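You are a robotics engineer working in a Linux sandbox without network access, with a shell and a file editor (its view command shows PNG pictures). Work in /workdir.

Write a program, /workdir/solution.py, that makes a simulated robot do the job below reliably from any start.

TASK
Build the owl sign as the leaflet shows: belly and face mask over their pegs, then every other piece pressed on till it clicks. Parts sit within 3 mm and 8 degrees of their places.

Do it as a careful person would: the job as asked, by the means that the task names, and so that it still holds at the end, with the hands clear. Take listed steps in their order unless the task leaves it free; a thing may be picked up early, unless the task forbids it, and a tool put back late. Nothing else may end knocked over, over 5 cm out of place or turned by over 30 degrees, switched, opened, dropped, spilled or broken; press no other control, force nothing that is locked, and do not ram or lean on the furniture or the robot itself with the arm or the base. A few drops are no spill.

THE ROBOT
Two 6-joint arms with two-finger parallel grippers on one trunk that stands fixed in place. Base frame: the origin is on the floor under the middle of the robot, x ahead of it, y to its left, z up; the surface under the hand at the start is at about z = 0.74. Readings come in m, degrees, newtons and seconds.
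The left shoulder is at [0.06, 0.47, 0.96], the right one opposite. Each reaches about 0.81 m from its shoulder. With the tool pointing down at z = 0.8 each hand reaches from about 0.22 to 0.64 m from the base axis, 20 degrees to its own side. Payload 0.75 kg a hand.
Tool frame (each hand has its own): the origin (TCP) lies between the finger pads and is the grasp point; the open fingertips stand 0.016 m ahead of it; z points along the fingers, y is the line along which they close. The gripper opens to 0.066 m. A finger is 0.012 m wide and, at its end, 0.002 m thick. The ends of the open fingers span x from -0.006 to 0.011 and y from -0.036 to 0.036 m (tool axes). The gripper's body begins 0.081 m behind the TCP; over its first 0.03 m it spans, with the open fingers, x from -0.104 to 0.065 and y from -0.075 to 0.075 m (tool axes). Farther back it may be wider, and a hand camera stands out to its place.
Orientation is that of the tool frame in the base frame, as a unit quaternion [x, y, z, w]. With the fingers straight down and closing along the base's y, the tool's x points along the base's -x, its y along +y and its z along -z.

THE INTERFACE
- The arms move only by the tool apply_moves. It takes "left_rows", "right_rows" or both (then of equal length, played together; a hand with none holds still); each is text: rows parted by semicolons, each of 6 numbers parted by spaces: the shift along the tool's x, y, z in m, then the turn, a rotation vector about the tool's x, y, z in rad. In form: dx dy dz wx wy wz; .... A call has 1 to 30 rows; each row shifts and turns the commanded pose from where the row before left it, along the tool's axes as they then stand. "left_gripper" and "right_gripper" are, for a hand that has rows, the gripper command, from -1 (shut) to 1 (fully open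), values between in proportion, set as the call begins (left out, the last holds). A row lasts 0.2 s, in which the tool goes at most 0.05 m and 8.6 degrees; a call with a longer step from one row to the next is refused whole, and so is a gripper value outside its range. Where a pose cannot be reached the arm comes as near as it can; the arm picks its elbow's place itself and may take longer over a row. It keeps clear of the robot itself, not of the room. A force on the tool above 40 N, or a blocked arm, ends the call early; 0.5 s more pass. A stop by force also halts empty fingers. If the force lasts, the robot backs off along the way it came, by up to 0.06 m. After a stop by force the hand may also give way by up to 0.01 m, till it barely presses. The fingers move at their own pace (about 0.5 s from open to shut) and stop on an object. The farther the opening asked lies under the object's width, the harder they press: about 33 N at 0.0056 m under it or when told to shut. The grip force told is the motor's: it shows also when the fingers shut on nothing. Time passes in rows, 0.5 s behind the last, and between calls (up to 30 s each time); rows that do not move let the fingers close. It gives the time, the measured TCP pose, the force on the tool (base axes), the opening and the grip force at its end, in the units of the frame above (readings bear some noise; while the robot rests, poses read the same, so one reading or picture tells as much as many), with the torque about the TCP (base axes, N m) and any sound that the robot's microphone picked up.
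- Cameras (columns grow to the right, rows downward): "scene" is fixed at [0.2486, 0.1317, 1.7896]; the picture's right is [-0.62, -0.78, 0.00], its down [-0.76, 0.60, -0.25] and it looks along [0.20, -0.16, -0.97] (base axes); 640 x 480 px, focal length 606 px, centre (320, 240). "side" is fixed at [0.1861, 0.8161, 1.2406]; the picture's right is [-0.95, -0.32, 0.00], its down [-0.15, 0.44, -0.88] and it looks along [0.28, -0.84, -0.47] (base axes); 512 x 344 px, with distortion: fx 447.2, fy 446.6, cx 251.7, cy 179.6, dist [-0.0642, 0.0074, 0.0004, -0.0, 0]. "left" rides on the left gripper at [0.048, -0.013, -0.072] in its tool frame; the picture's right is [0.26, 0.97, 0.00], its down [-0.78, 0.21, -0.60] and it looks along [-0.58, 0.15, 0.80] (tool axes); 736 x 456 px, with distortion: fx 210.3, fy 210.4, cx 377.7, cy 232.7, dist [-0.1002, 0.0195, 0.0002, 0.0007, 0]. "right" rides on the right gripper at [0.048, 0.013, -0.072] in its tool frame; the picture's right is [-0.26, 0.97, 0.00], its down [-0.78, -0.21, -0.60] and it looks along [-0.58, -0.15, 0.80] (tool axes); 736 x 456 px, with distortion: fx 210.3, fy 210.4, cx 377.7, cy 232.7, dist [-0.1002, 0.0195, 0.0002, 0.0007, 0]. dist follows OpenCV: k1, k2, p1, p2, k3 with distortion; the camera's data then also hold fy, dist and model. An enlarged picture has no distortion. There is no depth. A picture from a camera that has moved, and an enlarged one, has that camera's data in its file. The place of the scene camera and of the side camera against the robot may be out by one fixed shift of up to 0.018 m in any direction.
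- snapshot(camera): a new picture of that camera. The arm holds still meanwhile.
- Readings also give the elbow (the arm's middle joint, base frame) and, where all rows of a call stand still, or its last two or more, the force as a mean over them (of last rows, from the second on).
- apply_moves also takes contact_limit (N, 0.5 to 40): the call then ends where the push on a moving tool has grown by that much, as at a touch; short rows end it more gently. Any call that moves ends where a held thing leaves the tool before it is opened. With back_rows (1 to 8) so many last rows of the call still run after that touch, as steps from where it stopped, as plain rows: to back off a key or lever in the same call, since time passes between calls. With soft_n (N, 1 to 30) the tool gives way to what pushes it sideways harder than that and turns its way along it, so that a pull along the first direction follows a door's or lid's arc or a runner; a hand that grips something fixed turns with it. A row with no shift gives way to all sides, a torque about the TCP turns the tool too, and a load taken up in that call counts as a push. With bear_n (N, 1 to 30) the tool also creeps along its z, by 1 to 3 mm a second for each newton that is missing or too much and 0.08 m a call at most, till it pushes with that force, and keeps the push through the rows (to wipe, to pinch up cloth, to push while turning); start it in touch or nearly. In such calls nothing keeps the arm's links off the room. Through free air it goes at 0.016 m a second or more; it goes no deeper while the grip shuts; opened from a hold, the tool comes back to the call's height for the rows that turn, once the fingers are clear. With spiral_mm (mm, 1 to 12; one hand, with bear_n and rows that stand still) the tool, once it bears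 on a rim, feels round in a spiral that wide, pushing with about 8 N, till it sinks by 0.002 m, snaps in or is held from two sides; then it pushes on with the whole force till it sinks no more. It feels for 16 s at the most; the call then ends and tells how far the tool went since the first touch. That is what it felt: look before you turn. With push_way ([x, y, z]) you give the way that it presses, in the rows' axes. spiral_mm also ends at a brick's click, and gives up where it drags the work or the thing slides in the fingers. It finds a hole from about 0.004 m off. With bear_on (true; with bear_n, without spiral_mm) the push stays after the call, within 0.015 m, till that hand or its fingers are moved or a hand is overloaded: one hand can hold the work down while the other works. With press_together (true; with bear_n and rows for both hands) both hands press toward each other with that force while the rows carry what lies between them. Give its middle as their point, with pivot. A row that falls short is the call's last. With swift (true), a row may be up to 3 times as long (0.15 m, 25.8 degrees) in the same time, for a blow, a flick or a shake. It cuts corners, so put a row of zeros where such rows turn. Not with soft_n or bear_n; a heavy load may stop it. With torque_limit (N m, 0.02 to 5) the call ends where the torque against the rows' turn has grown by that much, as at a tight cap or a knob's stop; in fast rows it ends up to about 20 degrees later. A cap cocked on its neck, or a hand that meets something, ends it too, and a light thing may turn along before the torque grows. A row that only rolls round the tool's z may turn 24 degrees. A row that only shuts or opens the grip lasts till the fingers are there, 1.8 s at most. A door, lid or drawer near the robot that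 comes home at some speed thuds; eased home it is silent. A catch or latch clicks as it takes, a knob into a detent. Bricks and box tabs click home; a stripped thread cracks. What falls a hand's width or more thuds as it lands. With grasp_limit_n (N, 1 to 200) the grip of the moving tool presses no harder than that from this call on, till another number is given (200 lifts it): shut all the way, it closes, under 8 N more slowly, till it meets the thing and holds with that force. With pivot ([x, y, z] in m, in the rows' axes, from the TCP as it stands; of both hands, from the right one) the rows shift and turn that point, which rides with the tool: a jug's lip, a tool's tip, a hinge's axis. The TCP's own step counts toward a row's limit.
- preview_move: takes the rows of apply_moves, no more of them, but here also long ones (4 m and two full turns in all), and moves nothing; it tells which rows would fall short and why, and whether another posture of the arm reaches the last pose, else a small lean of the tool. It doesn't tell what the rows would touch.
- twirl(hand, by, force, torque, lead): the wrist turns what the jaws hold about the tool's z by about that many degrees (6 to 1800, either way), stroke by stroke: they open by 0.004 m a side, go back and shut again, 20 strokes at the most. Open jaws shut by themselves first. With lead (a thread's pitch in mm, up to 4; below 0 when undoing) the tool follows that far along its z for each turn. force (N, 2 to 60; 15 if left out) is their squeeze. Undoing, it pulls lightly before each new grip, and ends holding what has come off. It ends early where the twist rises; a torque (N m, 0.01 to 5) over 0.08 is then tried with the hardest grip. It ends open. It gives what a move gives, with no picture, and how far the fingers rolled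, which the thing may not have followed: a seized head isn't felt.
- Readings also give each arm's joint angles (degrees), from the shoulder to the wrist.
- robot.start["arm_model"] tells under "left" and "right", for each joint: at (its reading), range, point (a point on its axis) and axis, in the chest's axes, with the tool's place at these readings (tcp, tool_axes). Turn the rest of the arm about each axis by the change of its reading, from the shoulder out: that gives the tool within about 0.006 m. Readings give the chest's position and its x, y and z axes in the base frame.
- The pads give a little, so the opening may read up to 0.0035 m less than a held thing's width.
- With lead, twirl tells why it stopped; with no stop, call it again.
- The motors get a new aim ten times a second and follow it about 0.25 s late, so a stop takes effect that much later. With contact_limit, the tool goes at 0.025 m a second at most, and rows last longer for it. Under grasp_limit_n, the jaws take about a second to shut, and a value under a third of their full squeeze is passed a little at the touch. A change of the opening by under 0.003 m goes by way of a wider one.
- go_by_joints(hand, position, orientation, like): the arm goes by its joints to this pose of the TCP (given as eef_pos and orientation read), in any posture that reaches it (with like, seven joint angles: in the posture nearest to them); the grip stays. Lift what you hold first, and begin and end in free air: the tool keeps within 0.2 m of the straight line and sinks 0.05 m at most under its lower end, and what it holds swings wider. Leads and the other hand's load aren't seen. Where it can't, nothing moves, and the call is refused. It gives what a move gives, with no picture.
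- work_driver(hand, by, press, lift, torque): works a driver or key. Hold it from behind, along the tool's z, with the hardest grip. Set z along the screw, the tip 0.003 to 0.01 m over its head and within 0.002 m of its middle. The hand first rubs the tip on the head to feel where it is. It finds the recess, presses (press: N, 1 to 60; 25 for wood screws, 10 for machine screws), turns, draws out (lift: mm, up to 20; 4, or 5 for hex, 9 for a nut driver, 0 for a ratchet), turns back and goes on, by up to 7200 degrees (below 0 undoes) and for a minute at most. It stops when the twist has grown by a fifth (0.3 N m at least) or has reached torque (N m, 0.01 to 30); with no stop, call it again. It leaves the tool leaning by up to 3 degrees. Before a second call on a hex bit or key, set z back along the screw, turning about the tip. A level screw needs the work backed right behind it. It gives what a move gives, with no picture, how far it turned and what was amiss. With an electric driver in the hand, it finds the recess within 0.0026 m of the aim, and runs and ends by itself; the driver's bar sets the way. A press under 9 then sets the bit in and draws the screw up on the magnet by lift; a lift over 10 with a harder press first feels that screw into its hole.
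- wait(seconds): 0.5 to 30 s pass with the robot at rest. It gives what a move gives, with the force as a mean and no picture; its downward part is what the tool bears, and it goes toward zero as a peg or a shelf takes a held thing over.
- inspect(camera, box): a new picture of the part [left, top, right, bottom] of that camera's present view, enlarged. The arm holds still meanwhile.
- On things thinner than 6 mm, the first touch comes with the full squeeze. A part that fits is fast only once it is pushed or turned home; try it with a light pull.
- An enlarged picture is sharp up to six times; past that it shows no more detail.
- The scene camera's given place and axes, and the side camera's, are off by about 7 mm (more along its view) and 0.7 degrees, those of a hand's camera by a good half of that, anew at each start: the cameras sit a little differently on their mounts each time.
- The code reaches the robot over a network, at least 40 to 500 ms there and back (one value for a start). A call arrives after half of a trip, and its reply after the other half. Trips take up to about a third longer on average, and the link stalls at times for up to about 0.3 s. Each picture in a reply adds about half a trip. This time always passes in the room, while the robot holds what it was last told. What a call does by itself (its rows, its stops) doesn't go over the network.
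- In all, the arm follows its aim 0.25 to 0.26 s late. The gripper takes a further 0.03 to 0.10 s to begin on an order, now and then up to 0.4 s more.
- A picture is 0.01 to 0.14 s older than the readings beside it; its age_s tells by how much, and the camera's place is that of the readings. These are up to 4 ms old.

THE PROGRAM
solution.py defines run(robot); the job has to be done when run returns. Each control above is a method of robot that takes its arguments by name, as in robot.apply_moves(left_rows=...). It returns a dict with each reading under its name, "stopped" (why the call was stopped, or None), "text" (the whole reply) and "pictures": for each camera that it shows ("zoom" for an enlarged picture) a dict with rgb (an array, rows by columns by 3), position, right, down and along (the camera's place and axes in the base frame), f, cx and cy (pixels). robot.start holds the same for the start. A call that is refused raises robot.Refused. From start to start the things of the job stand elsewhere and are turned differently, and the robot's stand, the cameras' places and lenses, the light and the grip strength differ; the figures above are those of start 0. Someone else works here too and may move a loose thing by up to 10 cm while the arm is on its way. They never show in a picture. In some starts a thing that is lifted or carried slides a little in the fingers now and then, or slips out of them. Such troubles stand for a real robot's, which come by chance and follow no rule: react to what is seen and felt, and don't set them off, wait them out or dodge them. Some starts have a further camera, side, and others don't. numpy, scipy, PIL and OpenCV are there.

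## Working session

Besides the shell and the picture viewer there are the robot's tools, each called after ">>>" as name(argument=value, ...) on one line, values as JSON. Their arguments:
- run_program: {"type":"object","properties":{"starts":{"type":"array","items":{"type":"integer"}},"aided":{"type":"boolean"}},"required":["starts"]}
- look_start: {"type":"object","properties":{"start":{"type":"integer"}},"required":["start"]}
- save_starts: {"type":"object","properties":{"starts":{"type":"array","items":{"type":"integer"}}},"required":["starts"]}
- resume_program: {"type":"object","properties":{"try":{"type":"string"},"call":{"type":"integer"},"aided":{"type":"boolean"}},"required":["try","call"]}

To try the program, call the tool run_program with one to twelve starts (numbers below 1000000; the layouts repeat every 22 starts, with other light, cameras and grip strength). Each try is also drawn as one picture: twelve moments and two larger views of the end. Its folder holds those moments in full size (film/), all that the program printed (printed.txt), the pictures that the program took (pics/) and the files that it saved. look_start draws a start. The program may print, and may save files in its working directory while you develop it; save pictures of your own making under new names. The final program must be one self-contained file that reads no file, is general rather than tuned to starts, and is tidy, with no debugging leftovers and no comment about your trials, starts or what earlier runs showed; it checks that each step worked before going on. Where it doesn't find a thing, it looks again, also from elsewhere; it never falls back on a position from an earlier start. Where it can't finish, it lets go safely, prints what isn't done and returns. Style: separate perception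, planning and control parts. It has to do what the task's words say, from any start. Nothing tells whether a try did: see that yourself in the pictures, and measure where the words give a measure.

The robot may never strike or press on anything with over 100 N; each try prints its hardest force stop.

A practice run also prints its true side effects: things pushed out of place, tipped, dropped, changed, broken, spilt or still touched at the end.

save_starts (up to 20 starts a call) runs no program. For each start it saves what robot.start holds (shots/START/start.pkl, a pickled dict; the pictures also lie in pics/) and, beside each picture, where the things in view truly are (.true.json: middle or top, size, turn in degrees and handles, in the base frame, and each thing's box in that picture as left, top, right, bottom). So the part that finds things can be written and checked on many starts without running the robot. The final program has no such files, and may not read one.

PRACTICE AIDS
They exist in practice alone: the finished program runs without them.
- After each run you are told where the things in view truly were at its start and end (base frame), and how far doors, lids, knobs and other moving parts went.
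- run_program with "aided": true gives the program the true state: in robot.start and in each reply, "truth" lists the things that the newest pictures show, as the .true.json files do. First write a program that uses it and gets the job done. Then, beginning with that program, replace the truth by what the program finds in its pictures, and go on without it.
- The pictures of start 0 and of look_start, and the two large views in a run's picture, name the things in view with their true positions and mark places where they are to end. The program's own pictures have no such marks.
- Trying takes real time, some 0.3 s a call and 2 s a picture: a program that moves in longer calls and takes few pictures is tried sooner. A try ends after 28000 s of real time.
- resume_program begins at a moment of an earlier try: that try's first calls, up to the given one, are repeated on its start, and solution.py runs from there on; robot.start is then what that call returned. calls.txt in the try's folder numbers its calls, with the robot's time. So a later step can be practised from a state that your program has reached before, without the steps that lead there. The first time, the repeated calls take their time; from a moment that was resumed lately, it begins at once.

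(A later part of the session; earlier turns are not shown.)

```bash
cd /workdir && cat src/d_search.py
```

```text
# ----------------------------------------------------------------------------
# Perception: finding things whose place is not known
# ----------------------------------------------------------------------------

WORK_LOW, WORK_HIGH = np.array([0.16, -0.58]), np.array([0.86, 0.58])

# For each colour: how to weigh the log colours, the range in which its pieces stand out, and their hues.
TINTS = {"orange": ((1, -0.8, -0.2), (0.22, 0.75), (25, 70)), "red": ((1, -1, 0), (0.25, 0.9), (-30, 28)),
         "yellow": ((0.3, 0.7, -1), (0.35, 1.1), (68, 105)), "green": ((-0.7, 1, -0.3), (0.08, 0.4), (100, 170)),
         "white": ((0, 0.2, 0.8), (4.5, 5.58), None)}


class Plan:
    """A view redrawn as from straight above, true for things at height z."""

    def __init__(self, view, z, cell, low=WORK_LOW, high=WORK_HIGH):
        self.low, self.z, self.cell = np.asarray(low), z, cell
        columns, rows = np.ceil((high - self.low) / cell).astype(int)
        pixels = view.project(self.points(np.stack(np.meshgrid(np.arange(columns), np.arange(rows)), -1)))
        self.seen = view.shows(pixels, view.cover())
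        self.logs = log_colour(view.colours(pixels))

    def points(self, cells):
        return with_z(self.low + np.asarray(cells) * self.cell, self.z)

    def cells(self, points):
        return (points[..., :2] - self.low) / self.cell

    def channel(self, weights):
        return self.logs @ np.array(weights, np.float32)

    def match(self, values, pattern, extent, yaws):
        """The flat pose at which a pattern of weights agrees best with the values."""
        axis = np.arange(-int(extent / self.cell), int(extent / self.cell) + 1) * self.cell / MM
        kernel = pattern(np.stack(np.meshgrid(axis, axis), -1)).astype(np.float32)
        values = np.where(self.seen, values, 0).astype(np.float32)

        def best_at(yaw):
            warp = cv2.getRotationMatrix2D((len(axis) // 2,) * 2, -np.degrees(yaw), 1)
            agreement = cv2.filter2D(values, -1, cv2.warpAffine(kernel, warp, kernel.shape),
                                     borderType=cv2.BORDER_CONSTANT)
            _, score, _, cell = cv2.minMaxLoc(agreement)
            return score, cell, yaw
        yaw = max(map(best_at, yaws))[2]
        _, cell, yaw = max(map(best_at, yaw + np.linspace(-0.6, 0.6, 9) * (yaws[1] - yaws[0])))
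        return flat_pose(*self.points(cell), yaw)

    def blobs(self, tint, smallest, largest, allowed):
        """The borders, in cells, of patches of this colour with an area in the range, in square millimetres."""
        weights, span, _ = TINTS[tint]
        values = cv2.GaussianBlur(self.channel(weights), (0, 0), 0.6)
        for level in np.linspace(*span, 24 if tint == "white" else 12):
            patches = ((values > level) & self.seen).astype(np.uint8)
            patches = cv2.morphologyEx(patches, cv2.MORPH_OPEN, np.ones((2, 2), np.uint8))
            borders, family = cv2.findContours(patches, cv2.RETR_CCOMP, cv2.CHAIN_APPROX_NONE)
            for border, links in zip(borders, family[0] if borders else ()):
                if links[3] < 0 and smallest < cv2.contourArea(border) * (self.cell / MM) ** 2 < largest:
                    if allowed(self.points(border[:, 0].mean(0))):
                        yield border[:, 0] - 0.5


def rim(shape, width):
    """Weights of 1 just inside a shape and -1 just outside."""
    return lambda p: -np.sign(shape(p)) * (np.abs(shape(p)) < width)


def plaque_models(done):
    return [PLAQUE] + [kind.model.top_at(place) for kind, place in done if kind.clicks]


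def find_plaque(view, z, done):
    plan = Plan(view, z, 3 * MM)
    blueness = np.clip((plan.channel((-1, 0, 1)) - 0.1) / 0.15, -1, 1)
    guess = plan.match(blueness, lambda p: -np.sign(SKY(p)) * (BASE(p) < 12), 0.165, np.radians(np.arange(0, 360, 6)))
    return fit_edges(plaque_models(done), view, guess, 6 * MM, [0.02, 0.02, 0.03, 0.03, 0.03, 0.1], mounted(guess, done))


def find_board(view, z):
    plan = Plan(view, z, 2.5 * MM)
    greyness = plan.channel((-1, 0, 1))
    greyness = np.clip(greyness - cv2.blur(np.minimum(greyness, -0.1), (25, 25)), -0.06, 0.06)
    return plan.match(greyness, rim(BOARD, 12), 0.38, np.radians(np.arange(-90, 90, 3)))


def find_leaflet(view, z):
    """The pose of the middle of the leaflet's front edge, with x toward its back."""
    plan = Plan(view, z, 3 * MM)
    whiteness = plan.channel((-1, 0, 2))
    whiteness = np.clip(whiteness - np.median(whiteness[plan.seen]), -0.1, 0.7)
    return plan.match(whiteness, lambda p: rim(LEAFLET, 12)(p) * (p[..., 0] < 30), 0.23,
                      np.radians(np.arange(-60, 60, 3)))


TRIAL_TILTS = np.array([(0.0, 0.0, 0.0)] + [(tilt * np.cos(way), tilt * np.sin(way), 0) for tilt in (0.25, 0.5, 0.72)
                                            for way in np.arange(8) * np.pi / 4])
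TRIAL_YAWS = np.array([turn(yaw * UP) for yaw in np.arange(48) * np.pi / 24])
LYING = np.concatenate([turn(tilt) @ TRIAL_YAWS for tilt in TRIAL_TILTS])


def standing_axes(kind):
    """The ways a piece can stand on its side: on the edges of its hull that lie under its middle."""
    hull = cv2.convexHull(np.float32(kind.ring - kind.middle)[:, :2] / MM, clockwise=False)[:, 0]
    edges = np.roll(hull, -1, 0) - hull
    share = -np.sum(hull * edges, 1) / norm(edges) ** 2
    feet = edges[(share > 0) & (share < 1) | (norm(edges) > 8)]
    spins = np.unique(np.round(-np.arctan2(feet[:, 1], feet[:, 0]) / 0.15)) * 0.15
    return np.concatenate([TRIAL_YAWS @ turn((np.pi / 2, 0, 0)) @ turn(spin * UP) for spin in spins])


def guess_poses(kind, plan, border, eye, trials):
    """Poses that would show the piece with this border, the likeliest first, and how many mm each is off."""
    centre = centroid(border)[0]
    reach = int(1.3 * kind.radius / plan.cell) + 4
    away = np.ones((2 * reach + 1,) * 2, np.uint8)
    local = np.clip(np.rint(border - centre).astype(int) + reach, 0, 2 * reach)
    away[local[:, 1], local[:, 0]] = 0
    gaps = cv2.distanceTransform(away, cv2.DIST_L2, 3) * plan.cell / MM
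    middle = plan.points(centre)
    sight = (middle - eye) / (middle - eye)[2]
    trials = trials[trials[:, :, 2] @ unit(sight) > 0.2]
    rings = (kind.ring[::1 + len(kind.ring) // 60] - kind.middle) @ np.swapaxes(trials, -1, -2)
    cells = np.clip(np.rint((rings - rings[..., 2:] * sight)[..., :2] / plan.cell).astype(int) + reach, 0, 2 * reach)
    misses = np.sqrt(np.mean(gaps[cells[..., 1], cells[..., 0]] ** 2, -1)) + 0.35 * angle_between(trials[:, :, 2], UP)
    guesses = []
    for _ in range(4):
        axes = trials[np.argmin(misses)]
        guesses.append((misses.min(), make_pose(middle - axes @ kind.middle, axes)))
        apart = angle_between(trials[:, :, 0], axes[:, 0]) * (kind is not EYE)
        misses[(angle_between(trials[:, :, 2], axes[:, 2]) < 0.45) & (apart < 0.8)] = np.inf
    return guesses


def has_tint(kind, colour):
    red, green = -np.diff(colour)
    hues = TINTS[kind.tint][2]
    if hues is None:
        return np.hypot(red, green) < 0.42 and colour.mean() > 4.2
    return np.hypot(red, green) > 0.25 and hues[0] < np.degrees(np.arctan2(green, red)) < hues[1]


def shows_back(kind, view, pose, blocked):
    """Whether the face in view is the piece's back, which has dark sockets and no pupil."""
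    centres, circle = kind.sockets[:, None] * (1, 1, 0), TRIAL_YAWS[::3, :, 0]
    inner, outer = (seen_logs(view, apply(pose, np.vstack(centres + radius * MM * circle)), blocked).mean(1)
                    for radius in ((6.5, 13) if kind is EYE else (1.8, 5.8)))
    if not kind.clicks or min(len(inner), len(outer)) < 8:
        return False
    return (np.percentile(outer, 25) - np.percentile(inner, 70) > 0.15) != (kind is EYE)


def merit(kind, view, fit, blocked):
    """How well a fit explains the picture, about 1 at best: edges, colour, dark walls and engraving count."""
    model, pose = kind.model, fit.pose
    top = seen_logs(view, apply(pose, model.inner_points[0]), blocked)
    if len(top) < 5 or not has_tint(kind, np.median(top, 0)) or shows_back(kind, view, pose, blocked):
        return 0.0
    score = fit.support - 0.3 * min(fit.error, 1)
    lines = seen_logs(view, apply(pose, kind.engraving), blocked)
    if len(lines) > 10:
        score += np.clip(top.mean() - lines.mean(), -0.1, 0.3)
    points, normals = apply(pose, model.points[model.is_foot]), model.normals[model.is_foot] @ pose[:3, :3].T
    facing = np.sum(normals * unit(view.eye - points), 1)
    for chosen, offset, dark in ((facing > 0.25, 0.0, True), (facing < -0.05, 1.3 * MM, False)):
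        down = 0.6 if dark else 0.0
        beside = seen_logs(view, (points + (1 - down) * THICKNESS * pose[:3, 2] + offset * normals)[chosen], blocked)
        wrong = (beside[:, 1] < min(np.median(top[:, 1]) - 0.2, 4.35)) != dark
        score -= 0.3 * wrong.sum() / len(points)
    return score


def right_way_up(kind, view, pose, blocked):
    """The belly's outline is the same both ways round; its scallops tell which way it lies."""
    if kind is not BELLY:
        return pose
    ways = [pose, pose @ flat_pose(0, 0, 0, np.pi)]
    pixels = view.project(np.array([apply(way, kind.engraving) for way in ways]))
    return ways[np.argmin(np.sum(log_colour(view.colours(pixels)).mean(-1) * view.shows(pixels, blocked).all(0), 1))]


def find_pieces(kinds, view, z, allowed, trials=LYING):
    """One piece for each of these kinds, as far as the view shows them, as (merit, kind, pose), the surest first."""
    plan, blocked = Plan(view, z, MM), view.cover()
    found = []
    for kind in set(kinds):
        spots = [guess_poses(kind, plan, border, view.eye, trials)
                 for border in plan.blobs(kind.tint, 0.4 * kind.area, 1.3 * kind.area, allowed)]
        tried = []
        for guesses in sorted(spots, key=lambda guesses: guesses[0][0]):
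            place = apply(guesses[0][1], kind.middle)
            if guesses[0][0] > 3 or len(tried) == 4 or any(norm(place - other) < 0.012 for other in tried):
                continue
            tried.append(place)
            fits = [fit_edges([kind.model], view, pose, 3 * MM, [0.01, 0.01, 0.005, 0.15, 0.15, 0.3])
                    for miss, pose in guesses if miss < guesses[0][0] + 1.2]
            for fit in fits:
                fit.pose = right_way_up(kind, view, fit.pose, blocked)
            best = max(fits, key=lambda fit: merit(kind, view, fit, blocked) - 0.1 * tilt_of(fit.pose))
            found.append((merit(kind, view, best, blocked), kind, best.pose))
    pieces, wanted = [], list(kinds)
    for score, kind, pose in sorted(found, key=lambda piece: -piece[0]):
        if score > 0.4 and kind in wanted and all(norm(pose[:2, 3] - other[:2, 3]) > 0.015 for _, _, other in pieces):
            wanted.remove(kind)
            pieces.append((score, kind, pose))
    return pieces


def find_patches(kind, view, z, allowed):
    """The middles of the clearest patches of the kind's colour, whatever their shape."""
    plan = Plan(view, z, MM)
    middles = plan.points(np.reshape([border.mean(0) for border in
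                                      plan.blobs(kind.tint, 0.08 * kind.area, 1.3 * kind.area, allowed)], (-1, 2)))
    patches = []
    while len(middles) and len(patches) < 3:
        together = norm(middles[:, None] - middles) < 0.015
        group = together[np.argmax(together.sum(1))]
        patches.append(middles[group].mean(0))
        middles = middles[~group]
    return patches


def fit_piece(kind, view, pose, reach, leeway, solids=(), axes=np.eye(3)):
    """Fit a piece; if part of its outline is left unexplained, go on from there with a longer reach."""
    fit = fit_edges([kind.model], view, pose, reach, leeway, solids, axes)
    if 0.4 < fit.support < 0.93:
        again = fit_edges([kind.model], view, fit.pose, 9 * MM, leeway, solids, axes)
        return max(fit, again, key=lambda one: one.support)
    return fit


def refine_piece(kind, view, guess, solids, reach):
    """The merit and pose of the best fit near a guess whose tilt may be wrong."""
    middle = apply(guess, kind.middle)
    level = shifted(levelled(guess), middle - apply(levelled(guess), kind.middle))
    starts = [level, guess, level] + [turned_about(level, tilt, middle) for tilt in TRIAL_TILTS[9:17]]
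    blocked = view.cover(solids, guess)
    best, pose = -np.inf, guess
    for rank, start in enumerate(starts):
        if rank < 2 or best < 0.85:
            tilt = 0.2 if rank else 0.01
            fit = fit_piece(kind, view, start, reach, [0.01, 0.01, 0.006, tilt, tilt, 0.3], solids)
            fit.pose = right_way_up(kind, view, fit.pose, blocked)
            score = merit(kind, view, fit, blocked) - 0.08 * tilt_of(fit.pose)
            if score > best:
                best, pose = score, fit.pose
    return best, pose


def between_fingers(kind, pose, tool):
    """The piece's pose shifted along the line of closing till it lies midway between the fingertips."""
    ring = apply(inverse(tool) @ pose, kind.felt_ring - 0.6 * THICKNESS * UP) - TIP
    span = ring[np.abs(ring[:, 0]) <= max(TIP_HALF_WIDTH, np.abs(ring[:, 0]).min()), 1]
    return shifted(pose, -(span.max() + span.min()) / 2 * tool[:3, 1])


def refine_load(kind, view, guess, tool):
    """The best fit of a held piece, which may have turned, sagged or slid between the fingers."""
    best, tip = Fit(guess), apply(tool, TIP)
    way = np.cross(tool[:3, 1], guess[:3, 2])
    for spin, sag, slide in sorted(itertools.product(range(-4, 5), (0, -1.2, 1.2), (0, -1.1, 1.1)), key=norm):
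        if best.support < (0.93 if norm([spin, sag, slide]) < 1.8 else 0.75) and (abs(spin) < 2 or not sag * slide):
            start = turned_about(guess, 0.17 * spin * guess[:3, 2] + 0.2 * sag * tool[:3, 1], tip)
            start = between_fingers(kind, shifted(start, 5 * MM * slide * way), tool)
            fit = fit_piece(kind, view, start, 3.5 * MM, [2.5 * MM, 1.5 * MM, 2 * MM, 0.06, 0.1, 0.1], (), tool[:3, :3])
            if fit.support > best.support + 0.06 * (best.support > 0):
                best = fit
    return best


def refine_plaque(view, guess, done, doubt):
    """The best fit of the plaque and the pieces on it, near a guess that may be off by as much as doubt."""
    models, best = plaque_models(done), Fit(guess)
    for x, y in sorted(itertools.product((0, -1, 1), repeat=2), key=norm):
        if best.support < 0.75:
            fit = Fit(shifted(guess, (doubt * x, doubt * y, 0)))
            for reach, leeway in ((max(0.7 * doubt, 3 * MM), (2 * doubt, 8 * doubt)), (2 * MM, (0.01, 0.05))):
                fit = fit_edges(models, view, fit.pose, reach, np.repeat(leeway, 3), mounted(fit.pose, done))
            best = max(best, fit, key=lambda one: one.support)
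    return best
```

```bash
cd /workdir && cat src/f_world.py src/g_planner.py
```

```text
# ----------------------------------------------------------------------------
# Planning: what is known of the table
# ----------------------------------------------------------------------------

class Piece:
    def __init__(self, kind, pose):
        self.kind, self.pose = kind, pose

    @property
    def middle(self):
        return apply(self.pose, self.kind.middle)

    @property
    def stands(self):
        """Whether it is on its side."""
        return tilt_of(self.pose) > 1.1

    def solid(self):
        return self.kind.solid(self.pose)


class World:
    """The poses of the things on the table, and which of the leaflet's steps are done."""

    def __init__(self, plaque, board, leaflet):
        self.plaque, self.board, self.leaflet = plaque, board, leaflet
        self.table = board[2, 3] - BOARD_THICKNESS
        self.loose, self.done = [], []
        self.failed_grasps = {kind: [] for kind in KINDS}
        self.pushes, self.false_leads = [], []

    def missing(self):
        """The kinds of the pieces that are neither on the plaque nor known to lie somewhere."""
        kinds = [kind for kind, _ in STEPS[len(self.done):]]
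        for piece in self.loose:
            kinds.remove(piece.kind)
        return kinds

    def of_kind(self, kind):
        return [piece for piece in self.loose if piece.kind is kind]

    def drop_false_leads(self):
        """Forget pieces seen from afar at spots where a close look did not bear them out."""
        self.loose = [piece for piece in self.loose if not any(
            lead.kind is piece.kind and norm((lead.middle - piece.middle)[:2]) < 0.012 for lead in self.false_leads)]

    def solids(self, without=None):
        """The solids that may hide edges from a camera."""
        return mounted(self.plaque, self.done) + [piece.solid() for piece in self.loose if piece is not without]

    def relief(self, without=None):
        ground = [apply(self.board, BOARD_SLAB)] + [apply(self.plaque, layer) for layer in PLAQUE_LAYERS]
        return Relief(self.table, ground + self.solids(without))

    def may_hold_piece(self, point, on_plaque, other_than=None):
        """Whether a patch of colour at this point may be a loose piece that is not yet known."""
        known = [apply(self.plaque @ place, kind.middle) for kind, place in self.done]
        known += [piece.middle for piece in self.loose if piece is not other_than]
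        return ((on_plaque or BASE(apply(inverse(self.plaque), point)[:2] / MM) > 0)
                and LEAFLET(apply(inverse(self.leaflet), point)[:2] / MM) > 0
                and all(norm((point - middle)[:2]) > 0.013 for middle in known))

    def note(self, kind, pose, eye):
        """Add a piece seen from afar, moved along the line of sight till it lies on what is under it."""
        sight = apply(pose, kind.middle) - eye
        self.loose.append(Piece(kind, shifted(pose, -self.relief().gap_under(kind, pose) * sight / sight[2])))

    def offset(self, piece, place):
        """How far the piece is to the side of its place, and how far its highest point is over it."""
        ring = apply(inverse(self.plaque @ place) @ piece.pose, piece.kind.ring)
        aside = norm(ring.mean(0)[:2]) if piece.kind is EYE else norm((ring - piece.kind.ring)[:, :2]).max()
        return aside, ring[:, 2].max()

    def leaflet_gap(self, points):
        """How far the nearest of each set of points stays from the leaflet, which leans back."""
        x, y, z = np.moveaxis(apply(inverse(self.leaflet), points), -1, 0)
        return np.maximum(LEAFLET_SLOPE * z - x, np.abs(y) - LEAFLET_HALF_WIDTH).min(-1)


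class Relief:
    """The height of whatever stands on the table, on a millimetre grid."""

    LOW, HIGH = np.array([0.05, -0.75]), np.array([0.95, 0.75])

    def __init__(self, table, solids):
        self.heights = np.full(((self.HIGH - self.LOW) / MM).astype(int)[::-1], table, np.float32)
        for rings in solids:
            cells = self.cells(rings)
            corner, (width, height) = cells.min((0, 1)), np.ptp(cells, axis=(0, 1)) + 1
            covered = np.zeros((height, width), np.uint8)
            fill_solid(covered, *(cells - corner))
            top, axis = rings[np.argmax(rings[..., 2].mean(1))], unit(rings[1, 0] - rings[0, 0])
            a, b, c = np.linalg.lstsq(with_z((top[:, :2] - self.LOW) / MM - corner, 1.0), top[:, 2], rcond=None)[0]
            plane = a * np.arange(width) + b * np.arange(height)[:, None] + c if abs(axis[2]) > 0.5 else np.inf
            plane = np.clip(plane, table, rings[..., 2].max())
            patch = self.heights[corner[1]:corner[1] + height, corner[0]:corner[0] + width]
            np.maximum(patch, plane * covered, out=patch)

    def cells(self, points):
        return np.clip(np.rint((points[..., :2] - self.LOW) / MM), 0,
                       np.array(self.heights.shape[::-1]) - 1).astype(np.int32)

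    def at(self, points):
        cells = self.cells(points)
        return self.heights[cells[..., 1], cells[..., 0]]

    def widened(self, margin):
        wider = copy.copy(self)
        wider.heights = cv2.dilate(self.heights, np.ones((2 * round(margin / MM) + 1,) * 2, np.uint8))
        return wider

    def clearance(self, points):
        """How far the lowest of each set of points lies over what is under it."""
        return np.min(points[..., 2] - self.at(points), -1)

    def gap_under(self, kind, pose):
        return self.clearance(apply(pose, 0.8 * kind.ring + 0.2 * kind.middle - THICKNESS * UP))


# ----------------------------------------------------------------------------
# Planning: grasps, places to put a piece down, pressing poses and paths
# ----------------------------------------------------------------------------

def skewed(grips, skews):
    """The grips, and the same turned to either side; closing fingers turn the piece back into line."""
    return grips + [(point, angle + side * skew, cost + 1 + (skew / 15) ** 2)
                    for point, angle, cost in grips for skew in skews for side in (-1, 1)]


# For each kind: where the fingertips may go in mm, the direction of closing in degrees, and a cost.
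GRIPS = {
    BELLY: [((0, 0), angle, (angle / 14) ** 2) for angle in range(-24, 25, 8)],
    MASK: [((29 * side, 0), 90 + side * angle, ((angle - 20) / 20) ** 2)
           for side in (-1, 1) for angle in range(4, 41, 6)],
    RIGHT_WING: skewed([((-0.5, y), 0, abs(y - 4) / 10) for y in (0, 4, 8)], (12, 24)),
    LEFT_WING: skewed([((0.5, y), 0, abs(y - 4) / 10) for y in (0, 4, 8)], (12, 24)),
    BEAK: [((-0.9 * side, 3.2), -25.6 * side, 0) for side in (-1, 1)] + [((0, 7.2), 0, 0.4), ((0, 0), 90, 1.0)],
    EYE: [((0, 0), angle, 0) for angle in range(0, 180, 15)],
    MOON: [((5.8, -2), 161.1 + angle, (angle / 14) ** 2) for angle in range(-24, 25, 12)]
    + [((0, 0), 71.1 + angle, 0.3 + (angle / 18) ** 2) for angle in range(-24, 25, 8)],
    BRANCH: skewed([((x, 0), 90, (x / 55) ** 2) for x in (-62, -45, -30, -15, 0, 15, 30, 40)], (12, 24, 36, 48)),
}
LEANS = np.radians(np.arange(-40, 51, 5))
FINGER_ROOM = 5 * MM
TRAVEL_ROOM = 20 * MM
LOOK_HEIGHT = 45 * MM
REGRASP_COST, NUDGE_COST = 3.0, 18.0


def tool_at(tip, axes):
    """The tool's pose with the middle of its fingertips at this point."""
    return make_pose(tip - axes @ TIP, axes)


class Grasps:
    """All ways to hold a kind of piece: the tool's pose in the piece's frame, the width to span and a cost."""

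    def __init__(self, kind):
        depths = (8 * MM, 6.5 * MM) if kind is BELLY else (8 * MM,)
        grasps = [self.grasp(kind, *grip, heading, lean, depth)
                  for grip, heading, lean, depth in itertools.product(GRIPS[kind], (0, np.pi), LEANS, depths)]
        usable = [grasp for grasp in grasps if grasp[1] < FULL_OPENING - 8 * MM]
        self.poses, self.widths, self.costs = map(np.array, zip(*usable))

    @staticmethod
    def grasp(kind, point, angle, cost, heading, lean, depth):
        """Leaning fingers grip near their tips' low corner, and their low edges cross the piece's rim behind it."""
        frame, axes = flat_pose(*np.multiply(point, MM), 0, np.radians(angle - 90)), tool_axes(heading, lean)
        downhill = np.copysign(1, lean) * axes[:, 0]
        tip = -downhill * min(abs(lean), 0.6) * 5 * MM
        tip[2] = TIP_HALF_WIDTH * abs(downhill[2]) - depth
        ring = apply(inverse(frame), kind.felt_ring)
        along = (ring[:, 0] - tip[0]) * np.sign(downhill[0])
        gripped = ring[np.abs(along) < TIP_HALF_WIDTH, 1]
        passed = ring[(along > -TIP_HALF_WIDTH) & (along < TIP_HALF_WIDTH + 0.8 * depth * np.tan(abs(lean) + 0.3)), 1]
        tip[1] = (passed.max() + passed.min()) / 2
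        cost += 0.5 * (lean / 0.5) ** 2 + (np.ptp(passed) - np.ptp(gripped)) / (3 * MM) + (8 * MM - depth) / (3 * MM)
        return frame @ tool_at(tip, axes), np.ptp(passed), cost


GRASPS = {kind: Grasps(kind) for kind in KINDS}


def opening_for(width):
    return np.minimum(width + 2 * FINGER_ROOM, FULL_OPENING)


def release_height(kind):
    """How far over its seat a piece may be let go."""
    return {BELLY: 4 * MM, MASK: 5 * MM}.get(kind, 2 * MM)


class Pick:
    """A planned grasp: which arm, the tool's pose, the width it closes on, and the cost of the whole step."""

    def __init__(self, cost=np.inf, arm=None, pose=None, width=0.0):
        self.cost, self.arm, self.pose, self.width = cost, arm, pose, width


class Push:
    """A planned push: which arm, the tool's poses, and the cost."""

    def __init__(self, cost=np.inf, arm=None, poses=()):
        self.cost, self.arm, self.poses = cost, arm, poses


class Planner:
    """Chooses how to bring one piece to its place, given the table as it is."""

    def __init__(self, world, arms, piece, place):
        self.world, self.arms, self.piece, self.kind = world, arms, piece, piece.kind
        yaws = np.arange(24) * np.pi / 12 if self.kind is EYE else [0.0]
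        self.places = np.array([place @ flat_pose(0, 0, 0, yaw) for yaw in yaws])
        self.relief = world.relief(without=piece)
        self.near, self.far = self.relief.widened(2 * MM), self.relief.widened(8 * MM)
        self.grasps = GRASPS[self.kind]

    def hand_cost(self, arm, poses):
        """The cost of the arm's posture and of the room left under the hand."""
        cost = arm.strain(poses)
        usable = np.isfinite(cost)
        hand = apply_each(poses[usable], HAND_POINTS)
        room = np.minimum(self.far.clearance(hand), self.world.leaflet_gap(hand) - 5 * MM)
        cost[usable] = (np.maximum(cost[usable], arm.strain(shifted(poses[usable], LOOK_HEIGHT * UP)))
                        + np.where(room > 2 * MM, (np.maximum(0.02 - room, 0) / 0.01) ** 2, np.inf))
        return cost

    @staticmethod
    def sight_cost(arm, poses, normal):
        slant = angle_between(poses[..., :3, :3] @ (arm.mount[:3, 3] - TIP), normal)
        return (np.maximum(slant - 0.6, 0) / 0.5) ** 2 + 30 * np.maximum(slant - 1.2, 0)

    def placing_cost(self, arm, grasps, widths):
        """The cost of putting the piece on, for each of its equal places and each grasp."""
        poses = shifted((self.world.plaque @ self.places)[:, None] @ grasps, release_height(self.kind) * UP)
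        cost = self.hand_cost(arm, poses) + 1.5 * max(1, 0.03 / self.kind.radius) * self.sight_cost(arm, poses, UP)
        usable = np.isfinite(cost)
        fingers = apply_each(poses[usable], finger_points(np.broadcast_to(widths, cost.shape)[usable] + 3 * MM))
        dip, close = (np.maximum(-relief.clearance(fingers), 0) / MM for relief in (self.relief, self.near))
        cost[usable] += np.where(dip < 3, dip + 0.15 * close, np.inf)
        return cost

    def height_error(self, lying):
        """How much higher the arm sees things near the piece than they are known to be."""
        return np.clip(self.relief.gap_under(self.kind, lying), -2 * MM, 5 * MM)

    def picking(self, arm, lying):
        """For each grasp, the tool's best pose at the piece when it lies like this, and its cost."""
        grasps, normal = self.grasps, lying[:3, 2]
        fingers, least = finger_points(opening_for(grasps.widths)), 1.5 * MM + self.height_error(lying)
        best_cost, best_poses = np.full(len(grasps.costs), np.inf), lying @ grasps.poses
        for step in (0, -4 * MM, 4 * MM):
            poses = lying @ grasps.poses
            rolls = np.cross(poses[:, :3, 1], normal) * np.arcsin(step / grasps.widths)[:, None]
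            poses = shifted(turned_about(poses, rolls, apply_each(poses, TIP[None])[:, 0]), abs(step) / 2 * normal)
            rise = np.maximum(least - self.near.clearance(apply_each(poses, fingers)), 0)
            poses = shifted(poses, rise[:, None] * UP)
            cost = np.where(rise + abs(step) < 5.5 * MM, ((rise + abs(step)) / MM) ** 2 / 6, np.inf)
            cost += grasps.costs + self.hand_cost(arm, poses) + 0.3 * self.sight_cost(arm, poses, normal)
            better = cost < best_cost
            best_cost[better], best_poses[better] = cost[better], poses[better]
        for failed in self.world.failed_grasps[self.kind]:
            best_cost += 3 * np.exp(-(angle_between(grasps.poses[:, :3, 1], failed[:3, 1]) / 0.2) ** 2
                                    - (angle_between(grasps.poses[:, :3, 2], failed[:3, 2]) / 0.3) ** 2)
        return best_poses, best_cost

    def crowded(self):
        """The relief with the piece itself in it."""
        return self.world.relief().widened(3 * MM)

    def onward_costs(self):
        return {arm: self.placing_cost(arm, self.grasps.poses, self.grasps.widths).min(0) for arm in self.arms}

    def rests(self):
        """Free, flat places for the piece to lie, and the cost of going on from each."""
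        grid = np.stack(np.meshgrid(np.arange(0.27, 0.64, 0.03), np.arange(-0.42, 0.43, 0.04)), -1).reshape(-1, 2)
        spots = with_z(grid, self.relief.at(grid) + THICKNESS)
        spots = spots[spots[:, 2] < self.world.board[2, 3] + THICKNESS + MM]
        turns = np.array([flat_pose(0, 0, 0, yaw) @ make_pose(-self.kind.middle) for yaw in np.arange(12) * np.pi / 6])
        poses = np.concatenate([shifted(turns, spot) for spot in spots])
        ring = self.kind.ring[::3]
        around = np.vstack([ring + margin * unit(with_z(slope(self.kind.shape, ring[:, :2] / MM), 0.0))
                            for margin in (-8 * MM, 0, 8 * MM, 16 * MM, 24 * MM)])
        heights = self.relief.at(apply_each(poses, around)) - poses[:, None, 2, 3] + THICKNESS
        poses = poses[(heights.max(1) < MM) & (heights[:, :3 * len(ring)].min(1) > -MM)]
        cost = np.full(len(poses), 5 * REGRASP_COST)
        for arm, onward in self.onward_costs.items():
            total = onward + self.grasps.costs
            for index in np.argsort(total)[:8]:
                cost = np.minimum(cost, total[index] + self.hand_cost(arm, poses @ self.grasps.poses[index]))
        return poses, cost + 2 * (norm(poses[:, :2, 3] - self.piece.pose[:2, 3])
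                                  + norm(poses[:, :2, 3] - self.world.plaque[:2, 3]))

    def best_rest(self, arm, grasp):
        """The best place to lay the piece down when it is held like this, and the cost from there on."""
        poses, onward = self.rests
        cost = onward + self.hand_cost(arm, poses @ grasp)
        return (cost.min(), poses[np.argmin(cost)]) if len(cost) else (np.inf, None)

    def pick(self, favourite=None):
        """The best grasp, for bringing the piece straight to its place or by way of a rest."""
        options, best = [], Pick()
        for arm in self.arms:
            poses, cost = self.picking(arm, self.piece.pose)
            if favourite is not None:
                turning = angle_between(poses[:, :3, 0], favourite.pose[:3, 0])
                cost += np.minimum(2 * turning, 1.5) if arm is favourite.arm else 3
            options.append((arm, poses, cost))
            total = cost + self.onward_costs[arm]
            index = np.argmin(total)
            if total[index] < best.cost:
                best = Pick(total[index], arm, poses[index], self.grasps.widths[index])
        for arm, poses, cost in options:
            for index in np.argsort(cost)[:10]:
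                if cost[index] + REGRASP_COST < best.cost:
                    total = cost[index] + REGRASP_COST + self.best_rest(arm, self.grasps.poses[index])[0]
                    if total < best.cost:
                        best = Pick(total, arm, poses[index], self.grasps.widths[index])
        return best

    def pushes(self, track, outward, depths):
        """For each point of a track that begins on the piece's rim, the best push with the shut fingers up to there.

        The fingers start just clear of the piece, and reach down its wall by one of these depths.
        """
        tools = tools_at(track[0], LEANS)
        tools, depths = np.tile(tools, (len(depths), 1, 1)), np.repeat(depths, len(tools))
        fingers = apply_each(tools, FINGER_POINTS) - track[0]
        drops = fingers[..., 2].min(1) + depths
        gaps = np.max(np.where(fingers[..., 2] < drops[:, None] + 3 * MM, -fingers @ outward, 0), 1)
        paths = np.array([shifted(tools, point - track[0] + np.outer(gaps, outward) - np.outer(drops, UP))
                          for point in (track[0] + 5 * MM * outward, *track[1:])])
        fingers = apply_each(paths, FINGER_POINTS)
        is_clear = ((self.near.clearance(fingers) > self.height_error(self.piece.pose) + MM)
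                    & (self.world.leaflet_gap(fingers) > 0.01) & (self.crowded.clearance(fingers[0]) > 0))
        cost = np.where(is_clear, (gaps / 0.012) ** 2 + (depths.max() - depths) / MM, np.inf)
        cost = np.maximum.accumulate([cost + self.hand_cost(arm, paths) for arm in self.arms], 1)
        for count in range(2, len(track)):
            arm, index = np.unravel_index(np.argmin(cost[:, count]), cost[:, count].shape)
            if np.isfinite(cost[arm, count, index]):
                yield Push(0.3 * cost[arm, count, index], self.arms[arm], paths[:count + 1, index])

    def slides(self):
        """For points round the piece's rim: the point, the way out from it, how sharply the rim bends there, and the
        poses through which a push there takes the piece."""
        kind, start = self.kind, levelled(self.piece.pose)
        spread = np.mean(norm(kind.model.inner_points[0] - kind.middle))
        normals = unit(with_z(slope(kind.shape, kind.ring[:, :2] / MM), 0.0))
        bends = np.max([angle_between(normals, np.roll(normals, step, 0)) for step in range(-3, 4)], 0)
        for index in range(0, len(normals), 1 + len(normals) // 30):
            point, inward, lever = kind.ring[index], -normals[index], kind.ring[index] - kind.middle
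            spin = np.cross(lever, inward) / spread ** 2
            step = nudged(make_pose(kind.middle), np.r_[inward, spin] * 0.01 / norm(inward + np.cross(spin, lever)))
            steps = [np.linalg.matrix_power(step @ make_pose(-kind.middle), count) for count in range(7)]
            yield point, -start[:3, :3] @ inward, bends[index], start @ np.array(steps)

    def lying_cost(self, pose):
        """The cost of grasping the piece once it has dropped from this level pose onto what is under it.

        Where there is no grasp, it is the lower the nearer the piece is, and the better it is turned for one.
        """
        ground = self.relief.at(apply(pose, self.kind.ring)).max()
        pose = shifted(pose, (ground + THICKNESS - pose[2, 3]) * UP)
        tips_over = self.relief.at(apply(pose, (self.kind.ring + self.kind.middle) / 2)).min() < ground - MM
        reach = min((pose[:3, 3] - arm.chain.shoulder for arm in self.arms), key=norm)
        crossness = np.min(np.abs((pose @ self.grasps.poses)[:, :3, 1] @ unit(reach)) + 0.1 * self.grasps.costs)
        return 8 * tips_over + min(100 * norm(reach) + 30 * crossness,
                                   *(self.picking(arm, pose)[1].min() for arm in self.arms))

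    def nudge(self):
        """The best push for leaving the piece where it is easier to grasp."""
        best = Push()
        for point, outward, bend, lyings in self.slides():
            track, rings = apply_each(lyings, point[None])[:, 0], apply_each(lyings, self.kind.ring)
            ground = self.relief.at(rings).max(1)
            is_free = np.cumprod((ground < ground[0] + MM) & (self.world.leaflet_gap(rings) > 0.01)) > 0
            track += apply(self.piece.pose, point) - track[0]
            for push in self.pushes(track[:max(is_free.sum(), 1)], outward, (7 * MM, 4 * MM)):
                push.cost += 0.2 * len(push.poses) + (bend / 0.45) ** 4 + self.lying_cost(lyings[len(push.poses) - 1])
                push.cost += 100 * sum(norm((push.poses[0] - tried)[:3, 3]) < 0.012 for tried in self.world.pushes)
                best = min(best, push, key=lambda option: option.cost)
        return best

    def topple(self):
        """The push that lays a piece that stands on its side on its back."""
        ring, outward = apply(self.piece.pose, self.kind.ring), unit(self.piece.pose[:3, 2] * (1, 1, 0))
        top, height = with_z(self.piece.middle[:2], ring[:, 2].max()), np.ptp(ring[:, 2])
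        track = top - np.outer(np.linspace(0, 1.4 * height, 6), outward)
        return [Push(), *self.pushes(track, outward, [0.35 * height])][-1]


def tools_at(point, leans):
    """Poses with the fingertips at the point, for all headings and these leans."""
    headings, leans = np.meshgrid(np.arange(24) * np.pi / 12, leans)
    return tool_at(point, tool_axes(headings.ravel(), leans.ravel()))


def calibration_poses(world, arm, count):
    """Poses that view the plaque with the wrist in very different postures."""
    poses = tools_at(world.plaque[:3, 3], np.radians(np.arange(-30, 31, 10)))
    poses = shifted(poses, -0.095 * poses[:, :3, 2])
    poses = np.concatenate([shifted(poses, step * unit(arm.chain.shoulder - poses[0, :3, 3]) * (1, 1, 0))
                            for step in (0, 0.04, 0.08)])
    eyes = (poses @ arm.mount)[:, :3, 3] - world.plaque[:3, 3]
    cost = arm.strain(poses) + 3 * angle_between(eyes, UP) ** 2 + 20 * np.maximum(0.12 - eyes[:, 2], 0)
    cost += np.repeat([0, 0.4, 1.0], len(poses) // 3)
    cost[world.leaflet_gap(apply_each(poses, HAND_POINTS)) < 0.04] = np.inf
    wrists = arm.calibration.joints(poses)[:, 3:] * (1.5, 2.5, 1)
    chosen = [np.argmin(cost)]
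    while len(chosen) < count:
        novelty = norm(wrists[:, None] - wrists[chosen]).min(1)
        chosen.append(np.argmin(cost - 3 * novelty))
    return poses[sorted(chosen, key=lambda index: abs(wrists[index, 2] - wrists[chosen[0], 2]))]


def within_reach(arms, point):
    """The point, or if it is far out, one on the way to it from the nearer shoulder."""
    way = min(((point - arm.chain.shoulder) * (1, 1, 0) for arm in arms), key=norm)
    return point - unit(way) * max(norm(way) - 0.69, 0)


def upright_pose(world, arms, point, camera_side=None):
    """The arm and pose that have the fingertips at this point, as upright as can be."""
    relief = world.relief().widened(8 * MM)
    poses = tools_at(point, LEANS)
    hand = apply_each(poses, HAND_POINTS)
    room = np.minimum(relief.clearance(hand), world.leaflet_gap(hand) - 0.01)
    cost = np.where(room > 5 * MM, (angle_between(poses[:, :3, 2], -UP) / 0.35) ** 2, 1000)
    if camera_side is not None:
        cost += (angle_between(poses[:, :3, 0], camera_side) / 0.3) ** 2
    costs = [cost + np.maximum(arm.strain(poses), arm.strain(shifted(poses, LOOK_HEIGHT * UP))) + arm.is_parked
             for arm in arms]
    if np.min(costs) >= 1000:
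        raise Setback("no arm reaches there")
    arm, index = np.unravel_index(np.argmin(costs), np.shape(costs))
    return arms[arm], poses[index]


def travel_path(world, arm, goal):
    """Poses from the tool's to the goal that pass over everything, keeping a held piece as level as can be."""
    start, end, load = arm.joints, arm.calibration.joints(goal), arm.load
    count = 3 + int(np.abs(end - start).max() / np.radians(5))
    shares = np.linspace(0, 1, count)[:, None]
    sweep = arm.calibration.tool(start + shares * (end - start))
    points = np.vstack([finger_points(arm.opening), HAND_POINTS])
    righting = np.zeros((count, 3))
    if load is not None:
        points = np.vstack([points, apply(load.pose, load.kind.ring[::3] - THICKNESS * UP)])
        normals = (sweep @ load.pose)[:, :3, 2]
        righting = np.cross(normals, unit(normals[0] + shares * (normals[-1] - normals[0])))
    relief = world.relief().widened(0.018)
    inward, arch = unit((arm.chain.shoulder - sweep[:, :3, 3]) * (1, 1, 0)), np.sqrt(4 * shares * (1 - shares))
    options = []
    for levelling, pull, rise in itertools.product((1, 0.5, 0) if load else (0,), (0, 0.03, 0.07, 0.12), (0, 0.06)):
        poses = shifted(turned_about(sweep, levelling * righting, sweep[:, :3, 3]), arch * (pull * inward + rise * UP))
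        lift = maximum_filter1d(np.maximum(TRAVEL_ROOM - relief.clearance(apply_each(poses, points)), 0), 3)
        poses = shifted(poses, lift[:, None] * UP)
        gap = world.leaflet_gap(apply_each(poses, points))
        jump = np.abs(np.diff(arm.calibration.joints(poses), axis=0)).max()
        cost = (np.minimum(arm.strain(poses), 30).mean() + 10 * (pull + rise) + 300 * np.maximum(0.03 - gap, 0).mean()
                + 10 * (1 - levelling) * norm(righting).max() + 100 * (jump > 0.6))
        options.append((cost, poses))
    return [*min(options, key=lambda option: option[0])[1], goal]
```

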